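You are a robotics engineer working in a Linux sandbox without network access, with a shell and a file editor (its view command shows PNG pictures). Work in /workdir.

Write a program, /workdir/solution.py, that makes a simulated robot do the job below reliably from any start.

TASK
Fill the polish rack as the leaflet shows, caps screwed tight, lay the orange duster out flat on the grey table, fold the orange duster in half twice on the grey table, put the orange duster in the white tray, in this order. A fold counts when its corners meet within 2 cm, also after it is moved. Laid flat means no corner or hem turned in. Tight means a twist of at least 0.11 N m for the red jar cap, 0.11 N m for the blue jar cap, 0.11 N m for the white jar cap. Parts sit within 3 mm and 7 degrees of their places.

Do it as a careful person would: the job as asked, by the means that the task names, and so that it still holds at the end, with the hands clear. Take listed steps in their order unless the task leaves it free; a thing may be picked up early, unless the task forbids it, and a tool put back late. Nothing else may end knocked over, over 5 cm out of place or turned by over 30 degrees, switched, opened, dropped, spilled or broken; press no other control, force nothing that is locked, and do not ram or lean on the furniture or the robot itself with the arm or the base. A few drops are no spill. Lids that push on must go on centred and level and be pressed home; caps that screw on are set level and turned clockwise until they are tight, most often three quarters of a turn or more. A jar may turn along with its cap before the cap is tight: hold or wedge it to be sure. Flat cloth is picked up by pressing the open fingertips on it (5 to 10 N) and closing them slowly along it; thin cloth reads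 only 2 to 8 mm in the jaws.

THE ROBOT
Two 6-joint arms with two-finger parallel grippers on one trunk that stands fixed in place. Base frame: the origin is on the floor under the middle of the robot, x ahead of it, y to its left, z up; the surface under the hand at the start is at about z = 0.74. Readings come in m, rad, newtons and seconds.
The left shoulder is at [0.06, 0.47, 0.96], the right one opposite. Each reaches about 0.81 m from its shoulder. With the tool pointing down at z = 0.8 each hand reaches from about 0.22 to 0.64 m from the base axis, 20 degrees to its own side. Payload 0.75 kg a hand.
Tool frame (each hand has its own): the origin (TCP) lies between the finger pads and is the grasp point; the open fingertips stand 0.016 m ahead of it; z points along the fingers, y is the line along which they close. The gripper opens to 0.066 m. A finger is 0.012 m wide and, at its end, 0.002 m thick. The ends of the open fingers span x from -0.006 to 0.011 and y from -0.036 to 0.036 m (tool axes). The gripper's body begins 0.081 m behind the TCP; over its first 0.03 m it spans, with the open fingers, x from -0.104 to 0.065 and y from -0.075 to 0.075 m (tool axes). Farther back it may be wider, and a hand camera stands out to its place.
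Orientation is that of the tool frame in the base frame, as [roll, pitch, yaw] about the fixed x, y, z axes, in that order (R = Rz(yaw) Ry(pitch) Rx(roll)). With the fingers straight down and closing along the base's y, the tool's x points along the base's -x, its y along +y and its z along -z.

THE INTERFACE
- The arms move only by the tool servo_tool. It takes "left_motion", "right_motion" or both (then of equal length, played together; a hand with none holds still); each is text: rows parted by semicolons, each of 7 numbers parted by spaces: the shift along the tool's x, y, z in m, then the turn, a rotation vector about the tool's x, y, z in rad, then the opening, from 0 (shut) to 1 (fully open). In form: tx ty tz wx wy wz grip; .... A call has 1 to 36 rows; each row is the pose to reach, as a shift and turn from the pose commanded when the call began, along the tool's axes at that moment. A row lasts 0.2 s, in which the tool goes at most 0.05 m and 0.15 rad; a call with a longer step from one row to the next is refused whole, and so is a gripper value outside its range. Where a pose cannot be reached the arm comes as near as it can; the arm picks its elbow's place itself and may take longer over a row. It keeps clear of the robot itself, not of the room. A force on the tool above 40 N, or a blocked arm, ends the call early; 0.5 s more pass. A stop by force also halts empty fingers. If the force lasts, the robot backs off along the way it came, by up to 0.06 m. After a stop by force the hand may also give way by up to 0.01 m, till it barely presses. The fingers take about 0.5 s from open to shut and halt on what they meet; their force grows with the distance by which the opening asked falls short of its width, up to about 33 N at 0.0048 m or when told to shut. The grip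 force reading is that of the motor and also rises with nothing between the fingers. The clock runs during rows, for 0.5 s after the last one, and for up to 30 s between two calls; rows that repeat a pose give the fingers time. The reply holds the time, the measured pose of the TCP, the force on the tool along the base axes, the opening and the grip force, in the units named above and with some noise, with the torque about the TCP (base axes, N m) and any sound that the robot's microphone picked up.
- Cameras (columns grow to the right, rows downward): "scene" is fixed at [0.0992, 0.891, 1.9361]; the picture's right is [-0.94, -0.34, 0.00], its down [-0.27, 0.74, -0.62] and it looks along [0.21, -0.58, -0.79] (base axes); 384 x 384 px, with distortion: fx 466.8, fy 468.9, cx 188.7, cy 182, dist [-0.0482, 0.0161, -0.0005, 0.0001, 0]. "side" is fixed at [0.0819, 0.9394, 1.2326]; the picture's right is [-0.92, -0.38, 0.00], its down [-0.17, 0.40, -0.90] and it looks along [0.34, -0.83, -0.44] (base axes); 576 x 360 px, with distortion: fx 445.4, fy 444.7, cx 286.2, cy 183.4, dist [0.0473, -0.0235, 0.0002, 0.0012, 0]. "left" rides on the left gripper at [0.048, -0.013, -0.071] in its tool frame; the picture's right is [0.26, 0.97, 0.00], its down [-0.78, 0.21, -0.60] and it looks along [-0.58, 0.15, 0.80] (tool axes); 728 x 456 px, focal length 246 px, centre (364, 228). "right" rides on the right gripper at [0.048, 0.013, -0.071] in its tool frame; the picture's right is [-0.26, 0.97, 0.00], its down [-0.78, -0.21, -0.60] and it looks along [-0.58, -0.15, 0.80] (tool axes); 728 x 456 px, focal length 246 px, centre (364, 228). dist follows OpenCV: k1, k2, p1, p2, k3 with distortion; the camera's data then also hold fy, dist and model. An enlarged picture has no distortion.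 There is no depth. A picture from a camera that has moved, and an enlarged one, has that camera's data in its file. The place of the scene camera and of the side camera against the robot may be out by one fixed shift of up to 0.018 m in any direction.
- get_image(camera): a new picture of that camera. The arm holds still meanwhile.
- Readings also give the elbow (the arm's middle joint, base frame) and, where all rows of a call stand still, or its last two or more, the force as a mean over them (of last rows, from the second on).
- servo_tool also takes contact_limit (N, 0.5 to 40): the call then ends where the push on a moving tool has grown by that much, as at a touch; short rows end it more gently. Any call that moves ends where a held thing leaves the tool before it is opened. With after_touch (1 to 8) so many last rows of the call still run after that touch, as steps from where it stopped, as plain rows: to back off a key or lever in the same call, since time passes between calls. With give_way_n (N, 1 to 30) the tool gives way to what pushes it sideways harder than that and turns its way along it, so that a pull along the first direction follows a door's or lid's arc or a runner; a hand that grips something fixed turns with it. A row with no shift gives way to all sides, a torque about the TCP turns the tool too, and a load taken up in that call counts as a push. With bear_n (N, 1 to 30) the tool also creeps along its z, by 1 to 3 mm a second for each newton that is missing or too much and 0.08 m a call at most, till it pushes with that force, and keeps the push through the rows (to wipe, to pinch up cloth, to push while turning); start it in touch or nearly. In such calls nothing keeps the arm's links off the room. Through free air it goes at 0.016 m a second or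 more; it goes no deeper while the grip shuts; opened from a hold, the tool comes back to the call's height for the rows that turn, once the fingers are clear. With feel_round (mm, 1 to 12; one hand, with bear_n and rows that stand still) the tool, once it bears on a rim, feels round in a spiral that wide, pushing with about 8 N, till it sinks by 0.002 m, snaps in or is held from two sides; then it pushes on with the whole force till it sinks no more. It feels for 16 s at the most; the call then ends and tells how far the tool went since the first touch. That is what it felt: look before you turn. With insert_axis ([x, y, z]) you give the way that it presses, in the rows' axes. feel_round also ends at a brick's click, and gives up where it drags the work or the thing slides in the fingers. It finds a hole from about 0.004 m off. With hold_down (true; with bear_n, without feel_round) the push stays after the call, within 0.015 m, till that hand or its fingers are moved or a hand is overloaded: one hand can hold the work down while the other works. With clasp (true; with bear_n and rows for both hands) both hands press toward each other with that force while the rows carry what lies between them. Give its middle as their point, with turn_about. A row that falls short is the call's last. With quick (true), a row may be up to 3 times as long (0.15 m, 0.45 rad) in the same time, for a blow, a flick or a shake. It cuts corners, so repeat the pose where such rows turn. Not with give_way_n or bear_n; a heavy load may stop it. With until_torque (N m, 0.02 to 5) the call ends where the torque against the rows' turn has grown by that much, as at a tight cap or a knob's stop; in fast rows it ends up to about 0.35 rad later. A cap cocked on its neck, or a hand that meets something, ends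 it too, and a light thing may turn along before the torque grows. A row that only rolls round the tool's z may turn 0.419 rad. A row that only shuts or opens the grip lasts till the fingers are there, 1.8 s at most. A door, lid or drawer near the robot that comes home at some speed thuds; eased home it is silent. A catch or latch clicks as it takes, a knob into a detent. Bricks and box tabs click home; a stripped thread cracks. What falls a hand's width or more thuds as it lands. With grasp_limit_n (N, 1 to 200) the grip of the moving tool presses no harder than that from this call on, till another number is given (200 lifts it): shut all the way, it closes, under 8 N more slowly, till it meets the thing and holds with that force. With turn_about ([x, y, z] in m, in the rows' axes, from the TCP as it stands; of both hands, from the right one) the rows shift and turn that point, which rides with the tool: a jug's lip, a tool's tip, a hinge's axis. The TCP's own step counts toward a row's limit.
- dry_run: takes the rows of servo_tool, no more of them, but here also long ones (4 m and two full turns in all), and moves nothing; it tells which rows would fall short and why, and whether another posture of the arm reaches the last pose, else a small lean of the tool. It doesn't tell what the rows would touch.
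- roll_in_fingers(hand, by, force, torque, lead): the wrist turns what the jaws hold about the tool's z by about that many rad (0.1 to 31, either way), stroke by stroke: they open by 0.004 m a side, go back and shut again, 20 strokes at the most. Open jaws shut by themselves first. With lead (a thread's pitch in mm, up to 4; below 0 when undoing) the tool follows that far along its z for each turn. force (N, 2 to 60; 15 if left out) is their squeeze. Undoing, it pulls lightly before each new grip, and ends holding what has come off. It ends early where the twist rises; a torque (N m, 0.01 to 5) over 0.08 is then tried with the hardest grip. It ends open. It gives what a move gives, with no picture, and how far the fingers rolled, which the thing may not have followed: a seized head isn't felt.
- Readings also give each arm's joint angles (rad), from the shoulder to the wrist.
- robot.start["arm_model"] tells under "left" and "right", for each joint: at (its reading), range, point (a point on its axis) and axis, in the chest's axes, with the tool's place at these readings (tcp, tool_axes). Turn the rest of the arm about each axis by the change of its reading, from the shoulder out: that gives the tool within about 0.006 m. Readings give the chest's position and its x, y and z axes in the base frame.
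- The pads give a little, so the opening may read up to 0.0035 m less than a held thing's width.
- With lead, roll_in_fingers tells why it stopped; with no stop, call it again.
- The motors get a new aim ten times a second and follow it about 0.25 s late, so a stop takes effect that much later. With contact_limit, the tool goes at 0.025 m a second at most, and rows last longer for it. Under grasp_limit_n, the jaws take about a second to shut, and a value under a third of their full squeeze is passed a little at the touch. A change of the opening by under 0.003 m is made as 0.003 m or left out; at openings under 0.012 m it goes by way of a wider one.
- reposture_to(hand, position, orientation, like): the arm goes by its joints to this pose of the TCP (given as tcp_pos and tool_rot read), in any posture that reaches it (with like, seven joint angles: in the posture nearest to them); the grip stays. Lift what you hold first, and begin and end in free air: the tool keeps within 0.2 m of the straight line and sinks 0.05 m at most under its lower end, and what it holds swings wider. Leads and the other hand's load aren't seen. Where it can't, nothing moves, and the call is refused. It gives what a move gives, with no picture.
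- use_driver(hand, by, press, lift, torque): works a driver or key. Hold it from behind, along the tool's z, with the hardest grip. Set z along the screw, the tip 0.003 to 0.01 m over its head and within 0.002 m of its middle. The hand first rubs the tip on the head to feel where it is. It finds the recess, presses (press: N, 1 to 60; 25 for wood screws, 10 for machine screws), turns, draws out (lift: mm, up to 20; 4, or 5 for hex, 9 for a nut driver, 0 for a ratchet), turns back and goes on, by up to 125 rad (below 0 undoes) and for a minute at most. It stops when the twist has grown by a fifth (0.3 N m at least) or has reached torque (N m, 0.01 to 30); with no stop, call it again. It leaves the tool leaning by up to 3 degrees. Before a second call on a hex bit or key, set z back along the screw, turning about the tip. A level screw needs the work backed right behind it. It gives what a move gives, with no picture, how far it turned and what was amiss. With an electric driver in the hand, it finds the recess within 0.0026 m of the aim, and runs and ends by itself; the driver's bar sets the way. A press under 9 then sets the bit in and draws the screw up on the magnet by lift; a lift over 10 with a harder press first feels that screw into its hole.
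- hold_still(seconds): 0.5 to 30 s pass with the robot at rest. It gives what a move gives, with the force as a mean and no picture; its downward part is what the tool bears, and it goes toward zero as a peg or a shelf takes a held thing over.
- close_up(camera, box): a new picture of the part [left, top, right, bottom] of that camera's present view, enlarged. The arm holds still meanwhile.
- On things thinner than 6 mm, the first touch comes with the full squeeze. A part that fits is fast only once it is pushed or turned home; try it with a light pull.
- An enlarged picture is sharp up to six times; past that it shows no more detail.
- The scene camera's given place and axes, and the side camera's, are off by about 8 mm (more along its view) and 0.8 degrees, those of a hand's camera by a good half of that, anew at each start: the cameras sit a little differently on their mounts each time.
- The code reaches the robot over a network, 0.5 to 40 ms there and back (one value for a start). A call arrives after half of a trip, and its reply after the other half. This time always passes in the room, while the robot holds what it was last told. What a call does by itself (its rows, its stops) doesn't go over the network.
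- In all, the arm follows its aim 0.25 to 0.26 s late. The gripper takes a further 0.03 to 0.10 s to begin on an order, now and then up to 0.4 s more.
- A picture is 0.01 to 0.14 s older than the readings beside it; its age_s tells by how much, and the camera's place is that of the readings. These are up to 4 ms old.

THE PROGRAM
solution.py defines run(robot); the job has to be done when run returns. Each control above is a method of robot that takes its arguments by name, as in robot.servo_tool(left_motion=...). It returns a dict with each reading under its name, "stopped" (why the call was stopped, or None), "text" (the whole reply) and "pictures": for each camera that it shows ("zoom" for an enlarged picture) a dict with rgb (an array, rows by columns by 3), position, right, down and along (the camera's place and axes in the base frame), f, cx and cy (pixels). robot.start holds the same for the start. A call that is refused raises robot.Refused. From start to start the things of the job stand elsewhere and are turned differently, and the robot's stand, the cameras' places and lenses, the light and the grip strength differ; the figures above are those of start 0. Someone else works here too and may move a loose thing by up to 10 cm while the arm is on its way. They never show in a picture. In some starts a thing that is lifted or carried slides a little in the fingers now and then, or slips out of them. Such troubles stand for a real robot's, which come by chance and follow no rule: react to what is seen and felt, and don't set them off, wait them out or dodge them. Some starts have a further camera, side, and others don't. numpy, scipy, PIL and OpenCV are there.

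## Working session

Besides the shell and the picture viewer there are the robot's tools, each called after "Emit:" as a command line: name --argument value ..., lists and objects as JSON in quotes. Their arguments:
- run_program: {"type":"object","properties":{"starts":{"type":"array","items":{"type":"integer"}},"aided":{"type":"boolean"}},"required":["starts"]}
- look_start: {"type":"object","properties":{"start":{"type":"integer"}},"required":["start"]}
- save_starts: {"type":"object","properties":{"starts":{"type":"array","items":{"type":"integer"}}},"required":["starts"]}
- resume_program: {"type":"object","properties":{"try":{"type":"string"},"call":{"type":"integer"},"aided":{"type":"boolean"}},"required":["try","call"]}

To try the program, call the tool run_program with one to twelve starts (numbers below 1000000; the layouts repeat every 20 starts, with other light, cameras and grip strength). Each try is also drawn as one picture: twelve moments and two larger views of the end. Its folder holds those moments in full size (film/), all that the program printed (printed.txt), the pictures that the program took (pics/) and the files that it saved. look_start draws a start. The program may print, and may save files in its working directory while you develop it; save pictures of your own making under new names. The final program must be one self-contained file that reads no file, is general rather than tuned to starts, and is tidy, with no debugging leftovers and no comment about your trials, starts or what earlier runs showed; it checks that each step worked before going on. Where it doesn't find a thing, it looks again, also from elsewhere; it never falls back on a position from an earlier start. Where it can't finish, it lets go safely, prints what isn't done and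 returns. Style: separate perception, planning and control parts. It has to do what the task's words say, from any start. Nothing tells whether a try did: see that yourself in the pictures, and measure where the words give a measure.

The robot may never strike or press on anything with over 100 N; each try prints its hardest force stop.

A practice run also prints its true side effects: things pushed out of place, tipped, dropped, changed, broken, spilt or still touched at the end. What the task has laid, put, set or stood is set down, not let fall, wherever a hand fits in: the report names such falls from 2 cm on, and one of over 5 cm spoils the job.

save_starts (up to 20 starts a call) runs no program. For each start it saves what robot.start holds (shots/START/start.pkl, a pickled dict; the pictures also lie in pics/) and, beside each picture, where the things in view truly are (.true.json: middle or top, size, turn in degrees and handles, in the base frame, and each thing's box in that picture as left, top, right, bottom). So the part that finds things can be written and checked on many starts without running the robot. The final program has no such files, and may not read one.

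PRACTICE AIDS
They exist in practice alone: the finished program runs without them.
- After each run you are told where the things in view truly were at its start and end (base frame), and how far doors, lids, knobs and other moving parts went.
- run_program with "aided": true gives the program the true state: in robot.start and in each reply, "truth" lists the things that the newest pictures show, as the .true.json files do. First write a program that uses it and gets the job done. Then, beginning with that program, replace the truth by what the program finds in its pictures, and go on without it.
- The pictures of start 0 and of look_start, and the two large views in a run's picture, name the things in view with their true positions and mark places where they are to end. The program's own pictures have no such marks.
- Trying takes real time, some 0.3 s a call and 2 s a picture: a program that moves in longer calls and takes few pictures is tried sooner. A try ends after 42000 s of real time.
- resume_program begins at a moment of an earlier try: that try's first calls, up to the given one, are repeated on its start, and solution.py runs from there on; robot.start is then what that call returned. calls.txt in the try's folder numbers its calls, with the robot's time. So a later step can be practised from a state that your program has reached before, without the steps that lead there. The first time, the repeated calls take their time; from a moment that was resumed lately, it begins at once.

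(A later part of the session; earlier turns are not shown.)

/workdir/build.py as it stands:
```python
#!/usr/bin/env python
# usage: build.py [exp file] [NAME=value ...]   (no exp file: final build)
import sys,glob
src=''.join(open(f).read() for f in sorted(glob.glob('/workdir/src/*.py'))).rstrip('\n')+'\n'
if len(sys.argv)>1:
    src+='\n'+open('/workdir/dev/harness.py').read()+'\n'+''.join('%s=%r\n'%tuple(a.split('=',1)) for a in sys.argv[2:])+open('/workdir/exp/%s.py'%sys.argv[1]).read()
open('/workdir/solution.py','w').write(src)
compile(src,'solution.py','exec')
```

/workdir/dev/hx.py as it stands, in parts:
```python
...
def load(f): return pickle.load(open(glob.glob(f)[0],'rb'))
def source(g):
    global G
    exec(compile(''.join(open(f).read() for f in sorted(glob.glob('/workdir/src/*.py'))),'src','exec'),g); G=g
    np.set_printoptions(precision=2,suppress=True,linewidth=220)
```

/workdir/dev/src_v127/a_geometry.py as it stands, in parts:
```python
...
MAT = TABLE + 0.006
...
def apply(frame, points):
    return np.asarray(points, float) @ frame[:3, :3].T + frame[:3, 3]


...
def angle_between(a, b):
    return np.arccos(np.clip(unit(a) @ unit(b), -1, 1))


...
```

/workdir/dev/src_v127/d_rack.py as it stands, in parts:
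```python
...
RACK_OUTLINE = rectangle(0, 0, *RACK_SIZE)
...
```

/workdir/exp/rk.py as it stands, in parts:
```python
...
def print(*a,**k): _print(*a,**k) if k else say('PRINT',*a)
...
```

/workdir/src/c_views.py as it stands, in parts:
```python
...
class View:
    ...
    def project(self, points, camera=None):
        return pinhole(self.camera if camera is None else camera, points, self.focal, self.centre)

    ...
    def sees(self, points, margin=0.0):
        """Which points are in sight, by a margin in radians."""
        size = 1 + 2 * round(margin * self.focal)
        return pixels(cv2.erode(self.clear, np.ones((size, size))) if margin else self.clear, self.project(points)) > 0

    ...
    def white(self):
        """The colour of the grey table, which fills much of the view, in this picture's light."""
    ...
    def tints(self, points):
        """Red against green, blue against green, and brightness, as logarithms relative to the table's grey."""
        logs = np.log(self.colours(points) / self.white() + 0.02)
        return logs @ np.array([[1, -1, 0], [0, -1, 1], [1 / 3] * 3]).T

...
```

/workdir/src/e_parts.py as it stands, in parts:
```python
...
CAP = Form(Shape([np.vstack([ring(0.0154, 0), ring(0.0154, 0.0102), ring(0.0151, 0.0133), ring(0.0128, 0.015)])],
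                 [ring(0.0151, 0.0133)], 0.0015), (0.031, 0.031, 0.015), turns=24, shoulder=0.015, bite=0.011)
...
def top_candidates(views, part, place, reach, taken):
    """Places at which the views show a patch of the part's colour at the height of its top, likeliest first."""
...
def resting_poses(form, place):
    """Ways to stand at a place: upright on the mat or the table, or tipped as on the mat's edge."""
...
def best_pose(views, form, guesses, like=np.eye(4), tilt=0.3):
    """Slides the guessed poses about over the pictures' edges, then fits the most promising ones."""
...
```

```bash
cd /workdir; ./build.py; sync; for d in runs/130_start*; do echo "== $d"; grep -E "PRINT|Setback|EXC|False|put_down|lift_to|None" $d/out.txt | cut -c1-150 | grep -v "rack is filled" | head -12; done; grep -h inhand runs/130_start*/out.txt | awk '{print $5}' | sort | uniq -c | head -8
```

```text
== runs/130_start638
== runs/130_start642
[434 624s/890] lower ('smooth bl', False)
== runs/130_start643
[87 162s/218] lift_to stopped in row 2 (left hand): the held thing left the tool; the commanded pose is now the measured one
[87 162s/218] PRINT Trying again, as the way with the coarse jar was cut short.
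[98 172s/233] height_over_seat ('coarse ja', None)
== runs/130_start645
== runs/130_start646
== runs/130_start647
== runs/130_start648
[99 194s/275] lift_to stopped in row 2 (left hand): the held thing left the tool; the commanded pose is now the measured one
[99 194s/275] PRINT Trying again, as the way with the coarse jar was cut short.
[110 205s/289] height_over_seat ('coarse ja', None)
[125 237s/328] PRINT Trying again, as the coarse jar is not between the fingers.
[129 242s/335] put_down coarse jar
[141 254s/352] height_over_seat ('coarse ja', None)
== runs/130_start649
== runs/130_start651
== runs/130_start658
[313 478s/688] PRINT Trying again, as there is no way to take the white cap.
[323 488s/700] height_over_seat ('white cap', None)
[329 500s/718] PRINT Trying again, as there is no way to take the white cap.
[339 513s/733] height_over_seat ('white cap', None)
== runs/130_start660
[238 359s/505] PRINT Trying again, as the blue cap is not between the fingers.
[250 369s/518] height_over_seat ('blue cap', None)
== runs/130_start661
[174 268s/395] lower ('finish ja', False)
      1 m0.93
      3 m0.94
     11 m0.95
     16 m0.96
     17 m0.97
      2 m0.98
```

```bash
cd /workdir && sed -n 1,60p runs/130_start658/out.txt | cut -c1-160; ls runs/130_start658 | head -30; ls runs/130_start658/v | tr '\n' ' '; cat src/h_plan.py
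```

```text
[106 196s/277] lower ('coarse ja', np.True_)
[112 200s/283] height_over_seat ('coarse ja', -0.7)
[141 232s/326] lower ('fine jar', np.True_)
[147 237s/332] height_over_seat ('fine jar', -0.7)
[181 274s/381] lower ('finish ja', np.True_)
[187 278s/386] height_over_seat ('finish ja', -0.6)
[217 329s/473] lower ('red cap', np.True_)
[248 383s/557] height_over_seat ('red cap', -1.1)
[279 420s/604] lower ('blue cap', np.True_)
[302 471s/675]   call servo_tool {'until_torque': 0.12} stopped in row 19 (left hand): the torque grew by the amount asked; the commanded pose is now the measur
[313 478s/688] height_over_seat ('blue cap', -0.8)
[313 478s/688] PRINT Trying again, as there is no way to take the white cap.
[323 488s/700] height_over_seat ('white cap', None)
[329 500s/718] PRINT Trying again, as there is no way to take the white cap.
[339 513s/733] height_over_seat ('white cap', None)
[370 559s/794] lower ('white cap', np.True_)
[406 627s/881]   call servo_tool {'until_torque': 0.12} stopped in row 4 (left hand): the torque grew by the amount asked; the commanded pose is now the measure
[415 634s/891] height_over_seat ('white cap', -0.4)
[433 664s/923] inhand rough  m0.97 [-0.  -0.  -1.4] [-1.7  1.1  0.9]
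[440 670s/932] inhand rough  m0.96 [ 0.2  0.1 -0.2] [-0.2 -0.   0.1]
[451 684s/954] lower ('rough blo', np.True_)
[457 688s/959] height_over_seat ('rough blo', -0.8)
[467 698s/970] inhand smooth m0.97 [-0.3  0.3 -0.9] [-1.5  0.6  0.2]
[474 705s/983] inhand smooth m0.95 [-0.2  0.5 -0.6] [0.7 0.4 0. ]
[482 716s/1000] lower ('smooth bl', np.True_)
[488 720s/1005] height_over_seat ('smooth bl', -2.6)
[488 720s/1005] SEATS [('coarse', array([ 0. , -0.5,  0. ]), 0, 0), ('fine j', array([ 0. , -0.5,  0. ]), 0, 0), ('finish', array([ 0. , -0.5,  0. ]), -1, 0), (
[492 727s/1010] PRINT The rack is filled and the folded duster is in the tray.
calls.txt
ck_part112.pkl
ck_part147.pkl
ck_part187.pkl
ck_part248.pkl
ck_part313.pkl
ck_part415.pkl
ck_part457.pkl
ck_part76.pkl
film
film.png
moves.txt
out.txt
pics
printed.txt
solution.py
v
0003.pkl 0004.pkl 0006.pkl 0008.pkl 0010.pkl 0012.pkl 0014.pkl 0016.pkl 0018.pkl 0020.pkl 0023.pkl 0025.pkl 0028.pkl 0030.pkl 0032.pkl 0034.pkl 0036.pkl 0038.pkl 0041.pkl 0043.pkl 0045.pkl 0048.pkl 0050.pkl 0052.pkl 0054.pkl 0056.pkl 0058.pkl 0060.pkl 0062.pkl 0065.pkl 0067.pkl 0078.pkl 0080.pkl 0082.pkl 0084.pkl 0093.pkl 0099.pkl 0100.pkl 0106.pkl 0111.pkl 0112.pkl 0114.pkl 0127.pkl 0133.pkl 0134.pkl 0141.pkl 0146.pkl 0147.pkl 0149.pkl 0151.pkl 0162.pkl 0170.pkl 0171.pkl 0181.pkl 0186.pkl 0187.pkl 0189.pkl 0198.pkl 0207.pkl 0208.pkl 0217.pkl 0247.pkl 0248.pkl 0251.pkl 0262.pkl 0271.pkl 0272.pkl 0279.pkl 0312.pkl 0313.pkl 0316.pkl 0317.pkl 0319.pkl 0320.pkl 0322.pkl 0323.pkl 0325.pkl 0327.pkl 0329.pkl 0332.pkl 0333.pkl 0335.pkl 0336.pkl 0338.pkl 0339.pkl 0341.pkl 0343.pkl 0345.pkl 0347.pkl 0356.pkl 0364.pkl 0365.pkl 0370.pkl 0414.pkl 0415.pkl 0417.pkl 0419.pkl 0421.pkl 0423.pkl 0425.pkl 0433.pkl 0440.pkl 0441.pkl 0451.pkl 0456.pkl 0457.pkl 0459.pkl 0467.pkl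 0474.pkl 0475.pkl 0482.pkl 0487.pkl 0488.pkl # ======================================================================================
# Planning
# ======================================================================================

SIGHT_LINE = unit(np.array([-0.23, 0.0, 1.0]))


def parking(arm):
    """Where a hand waits, high up and to its own side."""
    place = arm.shoulder + [0.22, -0.06 * arm.sense, 0.1]
    return pose(downward(arm.bearing_to(place)), place)


def looking_at(arm, target, turn, distance):
    """The tool pose of this orientation whose camera has the target in clear view past the fingers."""
    eye = arm.true_mount(arm.errors)[:3, 3]
    return pose(turn, target - turn @ (eye + SIGHT_LINE * distance))


def sight_test(arm):
    """A function that tells which points the camera would see from a tool pose, past the open fingers."""
    mount = arm.true_mount(arm.errors)
    clear = cv2.erode(clear_of_fingers(mount, FULL_OPENING), np.ones((21, 21)))

    def in_sight(frame, points):
        columns, rows = np.clip(pinhole(frame @ mount, points), 0, PICTURE - 1).astype(int).T
        return clear[rows, columns] > 0

    return in_sight


def vantage(arm, points, side=None):
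    """A pose from which the camera sees the points, from near by and steeply above, or from the given side."""
    centre, in_sight, options = np.mean(points, axis=0), sight_test(arm), []
    home = arm.bearing_to(centre)
    for lean, swing, roll, distance in itertools.product(np.arange(-0.3, 0.8, 0.12), (-0.8, 0, 0.8),
                                                         np.linspace(-1.6, 1.6, 9), (0.17, 0.22, 0.28, 0.35, 0.42)):
        frame = looking_at(arm, centre, downward(home + roll, lean, home + swing), distance)
        if frame[2, 3] > TABLE + 0.11 and frame[0, 3] > 0.2 and arm.reaches(frame):
            rays = unit(apply(frame, arm.mount[:3, 3]) - points)
            steepness = rays[:, 2] if side is None else np.maximum(rays @ unit(Z + 0.6 * side), 0)
            options.append((np.mean(in_sight(frame, points) * steepness ** 1.5) - 0.4 * distance - 0.02 * abs(roll), frame))
    if not options:
        raise Setback(f"the {arm.side} hand cannot get a view of {np.round(centre, 2)}")
    return max(options, key=lambda option: option[0])[1]


def calibration_poses(arm, pattern, frame, count):
    """Poses that see the pattern and differ as much as possible in every joint."""
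    centre, in_sight, options = frame[:3, 3], sight_test(arm), []
    marks = apply(frame, pattern.shape.edges(Z)[0][::12])
    steepest = 0.45 if norm(centre - arm.shoulder) < 0.7 else 0.8
    low, high = ([0.22, -0.55], [centre[0], 0.15]) if pattern is RACK else ([centre[0] - 0.08, -0.1], [centre[0] + 0.15, 0.15])
    draws = np.random.default_rng(0).uniform([*low, 0.14, -1.7, 0, -np.pi], [*high, 0.42, 1.7, steepest, np.pi], (12000, 6))
    for x, y, height, roll, lean, toward in draws:
        place = np.array([x, centre[1] + y, TABLE + height])
        tool = pose(downward(arm.bearing_to(place) + roll, lean, toward), place)
        if angle_between(place - centre, Z) < 1.0 and in_sight(tool, marks).mean() > 0.85 and arm.reaches(tool, 0.1):
            joints = arm.solve(tool)
            if abs(joints[3]) < 0.9 and 0.4 < joints[4] < 1.9:
                options.append((tool, joints * [2, 1.5, 1, 1.5, 1, 1], norm(place - centre) + 0.08))
    if len(options) < count:
        raise Setback(f"the {arm.side} hand cannot get the {pattern.name} into view")
    nearest = min(distance for _, _, distance in options)
    postures = np.array([posture for _, posture, _ in options])
    merit = np.array([(nearest / distance) ** 0.7 for _, _, distance in options])
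    chosen = [int(np.argmin(norm(postures - postures.mean(axis=0))))]
    while len(chosen) < count:
        chosen.append(int(np.argmax(merit * norm(postures[:, None] - postures[chosen]).min(axis=1))))
    tour = chosen[:1]
    while len(tour) < count:
        tour.append(min(set(chosen) - set(tour), key=lambda k: norm(postures[k] - postures[tour[-1]])))
    return [options[k][0] for k in tour]
```

```bash
cd /workdir && cat src/e_parts.py | sed -n 1,106p; sed -n 150,180p src/e_parts.py; cat dev/hx.py; cat dev/h9.py | head -30
```

```text
# ======================================================================================
# Perception: jars, caps and blocks
# ======================================================================================

@dataclass
class Form:
    """A part's model, which stands on the origin, and how it may be held."""
    shape: Shape
    size: tuple
    turns: int
    shoulder: float
    bite: float

    @property
    def points(self):
        return np.vstack(self.shape.solids)


JAR = Form(Shape([rounded_box(0.034, 0.034, 0.0417, 0.0034), np.vstack([ring(0.0115, 0.0417), ring(0.0105, 0.053)])],
                 [ring(0.0105, 0.053)]), (0.034, 0.034, 0.053), turns=4, shoulder=0.0417, bite=0.019)
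CAP = Form(Shape([np.vstack([ring(0.0154, 0), ring(0.0154, 0.0102), ring(0.0151, 0.0133), ring(0.0128, 0.015)])],
                 [ring(0.0151, 0.0133)], 0.0015), (0.031, 0.031, 0.015), turns=24, shoulder=0.015, bite=0.011)
BLOCK = Form(Shape([rounded_box(0.046, 0.0174, 0.056, 0.002)], [rectangle(0, 0, 0.0457, 0.0163, 0.0555)]),
             (0.046, 0.018, 0.056), turns=2, shoulder=0.056, bite=0.02)
# How far a cap reaches down over the jar's neck when it is set on, and when it is tight.
CAP_SET, CAP_TIGHT = 0.006, 0.0105
THREAD_LEAD = 0.0033 / (2 * np.pi)


@dataclass(eq=False)
class Part:
    """One of the things that go into the rack; its tint is given as a middle and a spread."""
    name: str
    form: Form
    pocket: str
    tint: tuple
    spread: tuple
    frame: np.ndarray = None


def leaflet_parts():
    """The parts in the order in which the leaflet puts them in."""
    return [Part("coarse jar", JAR, "coarse", (0.33, -0.09, -0.1), (0.09, 0.06, 0.35)),
            Part("fine jar", JAR, "fine", (-0.12, 0.13, 0.05), (0.06, 0.06, 0.3)),
            Part("finish jar", JAR, "finish", (0.03, -0.1, 0.12), (0.04, 0.045, 0.3)),
            Part("red cap", CAP, "coarse", (0.95, -0.09, -0.6), (0.2, 0.1, 0.45)),
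            Part("blue cap", CAP, "fine", (-0.31, 0.56, -0.55), (0.12, 0.12, 0.4)),
            Part("white cap", CAP, "finish", (0.02, -0.035, 0.22), (0.04, 0.04, 0.2)),
            Part("rough block", BLOCK, "rough", (-0.57, -0.53, -0.5), (0.12, 0.12, 0.45)),
            Part("smooth block", BLOCK, "smooth", (0.18, -1.08, -0.25), (0.12, 0.2, 0.45))]


def top_candidates(views, part, place, reach, taken):
    """Places at which the views show a patch of the part's colour at the height of its top, likeliest first."""
    chart = Chart(place - reach - 0.03, place + reach + 0.03, MAT + part.form.size[2] - 0.002, 0.002)
    votes, voters = 0.0, 0.6
    for view in views:
        seen = view.sees(chart.points)
        votes += seen * np.exp(-0.5 * norm((view.tints(chart.points) - part.tint) / part.spread) ** 2)
        voters += seen
    share = ((votes / voters) ** 1.5).astype(np.float32)
    score = cv2.GaussianBlur(share, (0, 0), 3) - 0.7 * cv2.GaussianBlur(share, (0, 0), 9)
    for outline in taken:
        cv2.fillConvexPoly(score, cv2.convexHull(chart.cells(outline).astype(np.int32)), 0)
    peaks = (score == cv2.dilate(score, np.ones((13, 13)))) & (score > max(0.015, 0.3 * score.max()))
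    return chart.points[peaks][np.argsort(-score[peaks])[:3]]


def resting_poses(form, place):
    """Ways to stand at a place: upright on the mat or the table, or tipped as on the mat's edge."""
    yaws = [0] if form is CAP else np.arange(0, 2 * np.pi / form.turns - 0.01, np.radians(11.25))
    tilts = [(MAT, np.zeros(3)), (TABLE, np.zeros(3))]
    tilts += [(TABLE, slope * heading(angle)) for slope in ((0.22, 0.38) if form is CAP else (0.24,))
              for angle in np.radians(np.arange(0, 360, 45))]
    poses = []
    for yaw, (ground, tilt) in itertools.product(yaws, tilts):
        turn = rot(tilt) @ rot(yaw * Z)
        lowest = (form.shape.solids[0] @ turn[2]).min()
        poses.append(pose(turn, at_height(place - turn[:, 2] * form.size[2], ground - lowest)))
    return poses


def best_pose(views, form, guesses, like=np.eye(4), tilt=0.3):
    """Slides the guessed poses about over the pictures' edges, then fits the most promising ones."""
    shifts = Chart((-0.014, -0.014), (0.015, 0.015), 0, 0.002).points.reshape(-1, 1, 3)
    support = np.zeros((len(guesses), len(shifts)))
    for view in views:
        blur = max(1.0, 0.001 * view.focal / norm(guesses[0][:3, 3] - view.eye))
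        field = line_field(view.rgb / view.white(), blur) * view.clear[..., None]
        for k, guess in enumerate(guesses):
            points, directions = form.shape.edges(apply(inv(guess), view.eye))
            ends = view.project(apply(guess, [points, points + 1e-3 * directions]))
            found = pixels(field, view.project(apply(guess, points) + shifts))
            support[k] += (found * line_vectors(ends[1] - ends[0])).sum(axis=2).mean(axis=1)
    starts = [shifted(guesses[k], shifts[np.argmax(support[k]), 0]) for k in np.argsort(-support.max(axis=1))[:5]]
    best = max((fit_shape(views, form.shape, start, (0.004, 0.003, 0.002, 0.0015), (0.02, 0.02, 0.02, tilt, tilt, 0.3))
                for start in starts), key=lambda fit: fit.merit)
    best.frame = turned_like(form, best.frame, like)
    return best


def turned_like(form, frame, like):
    """Of all the poses in which the part looks the same, the one that is nearest to `like`."""
    spin = bearing(frame[:3, :3].T @ like[:3, 0])
    return frame @ pose(rot((spin if form is CAP else spin - wrap(spin, 2 * np.pi / form.turns)) * Z))

    return best.frame


def rests_on_table(form, frame):
    lowest = apply(frame, form.points)[:, 2].min()
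    return TABLE - 0.009 < lowest < MAT + 0.009


def find_part(views, part, place, reach, taken):
    """The pose of a loose part within reach of a place and outside the outlines that are taken, or None."""
    fits = [best_pose(views, part.form, resting_poses(part.form, top))
            for top in top_candidates(views, part, place, reach, taken)]
    fits = [fit for fit in fits if fit.visible > 0.4 and fit.matched > 0.4 and rests_on_table(part.form, fit.frame)]
    if not fits:
        return None
    frame = max(fits, key=lambda fit: fit.merit).frame
    if angle_between(frame[:3, 2], Z) < 0.11:
        upright = turning(frame[:3, 2], Z) @ frame[:3, :3]
        return pose(upright, apply(frame, part.form.size[2] * Z) - part.form.size[2] * Z)
    return frame


def solid_boxes(form, frame):
    """Boxes that stand on the part's frame and together enclose it."""
    return [(frame, (*np.ptp(solid[:, :2], axis=0), solid[:, 2].max())) for solid in form.shape.solids]


# pickling of objects whose classes live in the concatenated source
import pickle,glob,io,numpy as np
G={}
def _get(k): return G[k]
def rebind(w):
    for p,q in zip(w.parts,G['leaflet_parts']()): p.form=q.form
    return w
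def _new(name): c=G[name]; return c.__new__(c)
class P(pickle.Pickler):
    def reducer_override(s,o):
        c=type(o)
        for k in ('JAR','CAP','BLOCK','RACK','DISH','TRAY'):
            if o is G.get(k): return _get,(k,)
        if G.get(c.__name__) is c and c.__module__==G['__name__']:
            d={k:v for k,v in o.__dict__.items() if k!='robot'}
            if c.__name__=='View': d['rgb']=d['rgb'].astype(np.float16)
            return _new,(c.__name__,),d,None,None,_set
        return NotImplemented
def _set(o,d):
    if 'rgb' in d: d['rgb']=d['rgb'].astype(np.float32)
    o.__dict__.update(d)
def dump(o,f): P(open(f,'wb')).dump(o)
def load(f): return pickle.load(open(glob.glob(f)[0],'rb'))
def source(g):
    global G
    exec(compile(''.join(open(f).read() for f in sorted(glob.glob('/workdir/src/*.py'))),'src','exec'),g); G=g
    np.set_printoptions(precision=2,suppress=True,linewidth=220)
from h3 import *
P8=leaflet_parts()
def new(view,part,seat):
    v=view.showing_only(part.tint[0]>0); floor=seat[2,3]+RACK_TOP-RACK_FLOOR+.002
    return max((fit_shape([v],ColouredFaces,shifted(seat,r*Z),(.007,.004,.0025,.002),(.003,.003,.02,.05,.05,.1),floor) for r in (0,.005,.01)),key=lambda f:f.merit)
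def old(view,part,seat):
    floor=seat[2,3]+RACK_TOP-RACK_FLOOR+.002
    return max((fit_shape([view],BLOCK.shape,shifted(seat,r*Z),(.003,.002,.0012),(.003,.003,.02,.05,.05,.1),floor) for r in (0,.005,.01)),key=lambda f:f.merit)
R=[];ims=[];N=[]
for s,k,a,sa,b,sb in hx.load('/workdir/dev/seated.pkl'):
    r=[]
    for v,S in ((a,sa),(b,sb)):
        fs=[g(v,P8[k],S) for g in (old,new)]
        for f in fs: d=inv(S)@f.frame; r.append([*(d[:3,3]*1000),np.degrees(angle_between(d[:3,2],Z)),f.matched])
    ims.append((fs[1].matched-abs(r[3][2])/20,draw(v,[(BLOCK.shape,fs[0].frame,(0,0,255)),(ColouredFaces,fs[1].frame,(255,0,0))],'%s %d %.1f %.1f'%(s,v.n,r[2][2],r[3][2]),False)))
    R.append(r); N.append((s,k))
R=np.array(R)
for j,n in enumerate(('held old','held new','free old','free new')): print(n,np.percentile(R[:,j],[0,10,50,90,100],axis=0).T.round(2).tolist())
for n,r in zip(N,R):
    if r[2,2]>2 or r[3,2]>2 or r[2,4]<.62 or norm(r[1,:2])>4: print(n,r.round(1).tolist())
sheet([i for m,i in sorted(ims,key=lambda x:x[0])[:12]])
```

```bash
cd /workdir && cat src/i_grips.py; cat dev/h3.py | head -30; cat > dev/h10.py <<'E'
import sys; sys.path.insert(0,'/workdir/dev'); import hx; hx.source(globals())
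for ck in (76,112,187,248,313,415):
    w,n,T,_=hx.load('/workdir/runs/130_start658/ck_part%d.pkl'%ck); print(ck)
    for p in w.parts:
        if p.frame is not None and p not in w.seated: print('  ',p.name,(p.frame[:3,3]*1000).round(),np.degrees(angle_between(p.frame[:3,2],Z)).round())
    print('   truth white',T['white jar cap']['centre'],T['white jar cap']['tilt'])
E
python3 dev/h10.py
```

```text
PAD = np.array([0.002, 0.0, FINGERTIP])
PALM = np.array(list(itertools.product(np.linspace(-0.104, 0.065, 9), np.linspace(-0.075, 0.075, 7), [-0.081])))


def hand_points(opening):
    """Points all over the fingers and the underside of the gripper's body."""
    depths = np.r_[FINGERTIP, np.arange(0.012, -0.06, -0.006)]
    halves, thicknesses = (np.interp(-depths, -FINGER[:, 0], FINGER[:, k]) for k in (1, 2))
    fingers = [[PAD[0] + x * half, side * (opening / 2 + y * thick), z] for z, half, thick in zip(depths, halves, thicknesses)
               for x in (-1, 0, 1) for y in (0, 0.5, 1) for side in (-1, 1)]
    return np.vstack([fingers, PALM])


def clearance(points, boxes):
    """The least distance from the points to any of the (frame, size) boxes, which stand on their frames."""
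    gaps = [norm(np.maximum(np.abs(apply(inv(frame), points) - size[2] / 2 * Z) - np.divide(size, 2), 0)).min(axis=-1, initial=1.0)
            for frame, size in boxes]
    return np.min(gaps, axis=0, initial=1.0)


@dataclass
class Grip:
    """A way to hold a part: the tool's pose in the part's frame, the width held and the jaws' opening beforehand."""
    tool: np.ndarray
    width: float
    opening: float


def grips_on(form):
    """The ways to take a part by its sides, each with a cost."""
    quarters = max(4, form.turns)
    for k, lean, play in itertools.product(range(quarters), (0, -0.2, 0.2, -0.4, 0.4), (0.012, 0.007)):
        turn = downward(2 * np.pi * k / quarters, lean)
        width = form.size[1 - k % 2]
        pinched = (form.shoulder - form.bite / 2) * Z
        pad = FINGERTIP * Z if form is CAP else PAD
        tool = pose(turn, pinched - turn @ (pad - (form.bite / 2 - 0.004 * abs(lean)) * Z))
        yield abs(lean) + 30 * (0.012 - play) + 2 * (width > 0.04), Grip(tool, width, width + play)


def squared_in_jaws(held, grip):
    """A part's pose in the tool's frame once the flat jaws have centred it and turned it square."""
    middle = apply(grip.tool, PAD - 0.008 * Z)
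    turn = turning(held[:3, :3] @ grip.tool[:3, 1], Y) @ held[:3, :3]
    return pose(turn, apply(held, middle) * [1, 0, 1] - turn @ middle)


def nearest_reachable(arm, frame):
    """The pose itself, or else the same with the fingers leaned outward as little as will do."""
    for lean in np.arange(0, 1.0, 0.04):
        turn = rot(lean * heading(arm.bearing_to(frame[:3, 3]) - np.pi / 2)) @ frame[:3, :3]
        leaned = pose(turn, apply(frame, PAD) - turn @ PAD)
        if arm.reaches(leaned, 0.01):
            return leaned
    raise Setback(f"the {arm.side} hand cannot reach {np.round(frame[:3, 3], 2)}")


def posture_cost(arm, frame):
    """Grows toward the end of the arm's reach and of the wrist's roll; endless where the pose is out of reach."""
    if not (arm.reaches(frame, 0.03) and arm.reaches(shifted(frame, 0.05 * Z), -0.02)):
        return np.inf
    joints = arm.solve(frame)
    return 0.08 * joints[5] ** 2 + 2 * max(0, arm.low[2] + 0.35 - joints[2])


def crowding(tool, opening, boxes):
    """Grows as the hand comes near any of the boxes; endless where it would touch."""
    gap = clearance(apply(tool, hand_points(opening)), boxes)
    return np.inf if gap < 0.0015 else 80 * max(0, 0.007 - gap)


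def choose_turn(arm, form, seat, grip, roll, boxes):
    """The cost and pose of the best among the turns in which a held part fits its seat.

    Jaws that close across the rack are preferred, since a jar that catches on a rim then cannot swivel in them.
    """
    options = []
    for k in range(form.turns):
        turned = seat @ pose(rot(2 * np.pi * k / form.turns * Z))
        tool = turned @ grip.tool
        along = abs(tool[:3, 1] @ seat[:3, 1]) if form is JAR else 0.0
        options.append((posture_cost(arm, tool) + 0.1 * abs(arm.solve(tool)[5] - roll) + 0.7 * along, turned))
    options.sort(key=lambda option: option[0])
    return min(((cost + 0.5 * crowding(turned @ grip.tool, grip.width + 0.006, boxes), turned) for cost, turned in options[:4]),
               key=lambda option: option[0])


def choose_grip(arm, part, seat, boxes):
    """The best grip for taking a part and setting it into its seat."""
    best = (np.inf, None)
    for cost, grip in sorted(grips_on(part.form), key=lambda option: option[0]):
        taking = part.frame @ grip.tool
        cost += posture_cost(arm, taking) + 6 * abs(taking[2, 1]) * (part.form is CAP)
        if cost < best[0]:
            cost += crowding(taking, grip.opening, boxes)
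        if cost < best[0]:
            cost += choose_turn(arm, part.form, seat, grip, arm.solve(taking)[5], boxes)[0]
            best = min(best, (cost, grip), key=lambda option: option[0])
    if best[1] is None:
        raise Setback(f"there is no way to take the {part.name}")
    return best[1]


def lowest_crossing(arm, goal, load, boxes):
    """The lowest level way over to a goal on which the hand and its load (points in the tool's frame) keep clear."""
    here, ways = arm.tool, []
    points = np.vstack([load, hand_points(arm.opening)])
    across = np.cross(Z, goal[:3, 3] - here[:3, 3])
    for swerve in (0, -0.25, 0.25, -0.5, 0.5):
        middle = shifted(arm.true_tool(arm.route([goal], 2)[0], arm.errors), swerve * across)
        tools = [arm.true_tool(joints, arm.errors) for joints in arm.route([middle, goal], 16)]
        swept = np.vstack([apply(pose(tool[:3, :3], tool[:3, 3] * [1, 1, 0]), points) for tool in [here, *tools]])
        for z in np.arange(max(here[2, 3], goal[2, 3]), TABLE + 0.2, 0.005):
            if clearance(swept[swept[:, 2] + z < TABLE + 0.09] + z * Z, boxes) > 0.011:
                break
        way = [pose(frame[:3, :3], at_height(frame[:3, 3], z)) for frame in (here, middle, goal)]
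        if all(arm.reaches(frame, -0.02) for frame in way):
            ways.append((z + 0.02 * abs(swerve), way))
    if not ways:
        raise Setback("there is no clear way to the rack")
    return min(ways, key=lambda option: option[0])[1]


import sys; sys.path.insert(0,'/workdir/dev')
from t80 import *
def episodes():
    for f in sorted(glob.glob('/workdir/dev/hand/*.pkl')):
        ep=[]
        for c,v in hx.load(f):
            if c=='hover':
                if ep: yield f[-7:-4],ep
                ep=[]
            ep.append((c,v))
        yield f[-7:-4],ep
def draw(v,items,text='',mask=True):
    im=np.clip(v.rgb/v.white()*230,0,255).astype(np.uint8).copy()
    if mask: cv2.drawContours(im,cv2.findContours(v.clear,cv2.RETR_LIST,cv2.CHAIN_APPROX_NONE)[0],-1,(255,0,255),1)
    for sh,F,c in items:
        p,_=sh.edges(apply(inv(F),v.eye))
        for q in v.project(apply(F,p)): cv2.circle(im,tuple(int(x) for x in np.clip(q,-1e4,1e4)),1,c,-1)
    im=im[:,220:520].copy(); cv2.putText(im,text,(3,14),0,.5,(0,255,255),1); return im
def sheet(ims,w=6,name='m'):
    while len(ims)%w: ims.append(ims[0]*0)
    cv2.imwrite('/workdir/view/%s.png'%name,np.vstack([np.hstack(ims[i:i+w]) for i in range(0,len(ims),w)])[...,::-1])
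def first_guess(ep):
    h,z=ep[0][1],ep[1][1]; T=shifted(z.tool,-.014*Z)
    top=apply(T,PAD)+.018*Z; yaw=bearing(T[:3,1])-np.pi/2
    F=best_pose([h],BLOCK,[pose(rot(yaw*Z),at_height(top,g)) for g in (MAT,TABLE)],tilt=.01).frame
    F=turned_like(BLOCK,F,pose(rot(yaw*Z)))
    g=[g for c,g in grips_on(BLOCK)][0]
    return squared_in_jaws(inv(T)@F,g)
def hs(H): return '%5.1f %5.1f %5.1f sw%5.1f'%(*(H[:3,3]*1000),np.degrees(np.arcsin(H[0,2])))
if __name__=='__main__':
76
   truth white [0.415, 0.348, 0.753] 0
112
   fine jar [481. 304. 740.] 0.0
   finish jar [489. 451. 736.] 0.0
   red cap [411. 304. 747.] 0.0
   blue cap [356. 362. 742.] 12.0
   white cap [780. 227. 745.] 20.0
   rough block [450. 211. 746.] 0.0
   smooth block [448. 258. 746.] 0.0
   truth white [0.415, 0.348, 0.753] 0
187
   red cap [411. 304. 747.] 0.0
   blue cap [356. 362. 742.] 12.0
   white cap [780. 227. 745.] 20.0
   rough block [450. 211. 746.] 0.0
   smooth block [448. 258. 746.] 0.0
   truth white [0.415, 0.348, 0.753] 0
248
   blue cap [356. 362. 742.] 12.0
   white cap [780. 227. 745.] 20.0
   rough block [450. 211. 746.] 0.0
   smooth block [448. 258. 746.] 0.0
   truth white [0.415, 0.348, 0.753] 0
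313
   white cap [780. 227. 745.] 20.0
   rough block [450. 211. 746.] 0.0
   smooth block [448. 258. 746.] 0.0
   truth white [0.416, 0.348, 0.753] 0
415
   rough block [447. 203. 744.] 9.0
   smooth block [448. 258. 743.] 0.0
   truth white [0.585, 0.282, 0.806] 0
```

```bash
cd /workdir && cat > dev/h11.py <<'E'
import sys; sys.path.insert(0,'/workdir/dev'); import hx; hx.source(globals())
R='/workdir/runs/130_start658/'
ims=[]
for ck,ns in ((112,(78,80,82)),(313,(325,327,329)),(313,(341,343,345))):
    w,n,T,_=hx.load(R+'ck_part%d.pkl'%ck); views=[hx.load(R+'v/%04d.pkl'%k) for k in ns]
    p=w.parts[5]; place=w.ground[:3,3]; taken=[apply(w.bench.rack,RACK_OUTLINE)]+[apply(q.frame,q.form.points) for q in w.parts[1:5] if q not in w.seated]
    tops=top_candidates(views,p,place,.28,taken); print(ns,'place',place)
    for top in list(tops)+[np.array([.411,.366,MAT+.013])]:
        f=best_pose(views,CAP,resting_poses(CAP,top)); print('  top',(top*1000).round(),'fit',(f.frame[:3,3]*1000).round(),'m%.2f v%.2f merit %.2f'%(f.matched,f.visible,f.merit),[v.tints(top[None]).round(2).tolist() for v in views],[bool(v.sees(top[None])[0]) for v in views])
    for v in views:
        im=np.clip(v.rgb/v.white()*170,0,255).astype(np.uint8).copy()
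        for t in tops: cv2.circle(im,tuple(int(x) for x in np.clip(v.project(t[None])[0],-1e4,1e4)),12,(255,0,0),2)
        ims.append(cv2.resize(im,None,fx=.7,fy=.7))
cv2.imwrite('/workdir/view/m.png',np.vstack([np.hstack(ims[i:i+3]) for i in (0,3,6)])[...,::-1])
E
python3 dev/h11.py
```

```text
(78, 80, 82) place [0.46 0.36 0.77]
  top [405. 367. 759.] fit [407. 363. 741.] m0.47 v1.00 merit 0.33 [[[0.02, -0.03, 0.37]], [[0.03, -0.03, 0.29]], [[0.02, -0.03, 0.15]]] [True, True, True]
  top [775. 145. 759.] fit [790. 128. 746.] m0.32 v0.80 merit 0.22 [[[0.03, -0.03, 0.1]], [[0.04, -0.05, 0.13]], [[0.02, -0.03, -0.02]]] [True, True, False]
  top [775. 229. 759.] fit [778. 229. 746.] m0.52 v0.67 merit 0.34 [[[0.02, -0.04, 0.07]], [[0.04, -0.05, 0.13]], [[0.01, -0.0, -1.39]]] [True, True, False]
  top [411. 366. 759.] fit [406. 364. 741.] m0.47 v1.00 merit 0.33 [[[0.02, -0.02, 0.4]], [[0.04, -0.03, 0.27]], [[0.02, -0.03, 0.13]]] [True, True, True]
(325, 327, 329) place [0.46 0.36 0.77]
  top [407. 367. 759.] fit [409. 365. 748.] m0.41 v1.00 merit 0.29 [[[0.03, -0.02, 0.38]], [[0.03, -0.03, 0.28]], [[0.02, -0.03, 0.16]]] [True, True, True]
  top [775. 145. 759.] fit [760. 151. 742.] m0.32 v0.79 merit 0.22 [[[0.03, -0.03, 0.13]], [[0.04, -0.05, 0.13]], [[0.02, -0.02, -1.2]]] [True, True, False]
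  top [775. 233. 759.] fit [768. 226. 748.] m0.46 v0.67 merit 0.31 [[[0.03, -0.03, 0.11]], [[0.04, -0.05, 0.13]], [[0.02, -0.02, -1.58]]] [True, True, False]
  top [411. 366. 759.] fit [409. 365. 748.] m0.41 v1.00 merit 0.28 [[[0.02, -0.02, 0.4]], [[0.03, -0.04, 0.27]], [[0.02, -0.03, 0.15]]] [True, True, True]
(341, 343, 345) place [0.46 0.36 0.77]
  top [407. 367. 759.] fit [408. 364. 741.] m0.51 v1.00 merit 0.35 [[[0.02, -0.02, 0.38]], [[0.03, -0.03, 0.29]], [[0.02, -0.03, 0.16]]] [True, True, True]
  top [775. 141. 759.] fit [760. 126. 746.] m0.33 v0.78 merit 0.23 [[[0.02, -0.04, 0.08]], [[0.04, -0.05, 0.13]], [[0.02, -0.04, 0.01]]] [True, True, False]
  top [411. 366. 759.] fit [409. 365. 748.] m0.53 v1.00 merit 0.37 [[[0.02, -0.02, 0.41]], [[0.03, -0.03, 0.27]], [[0.02, -0.03, 0.16]]] [True, True, True]
```

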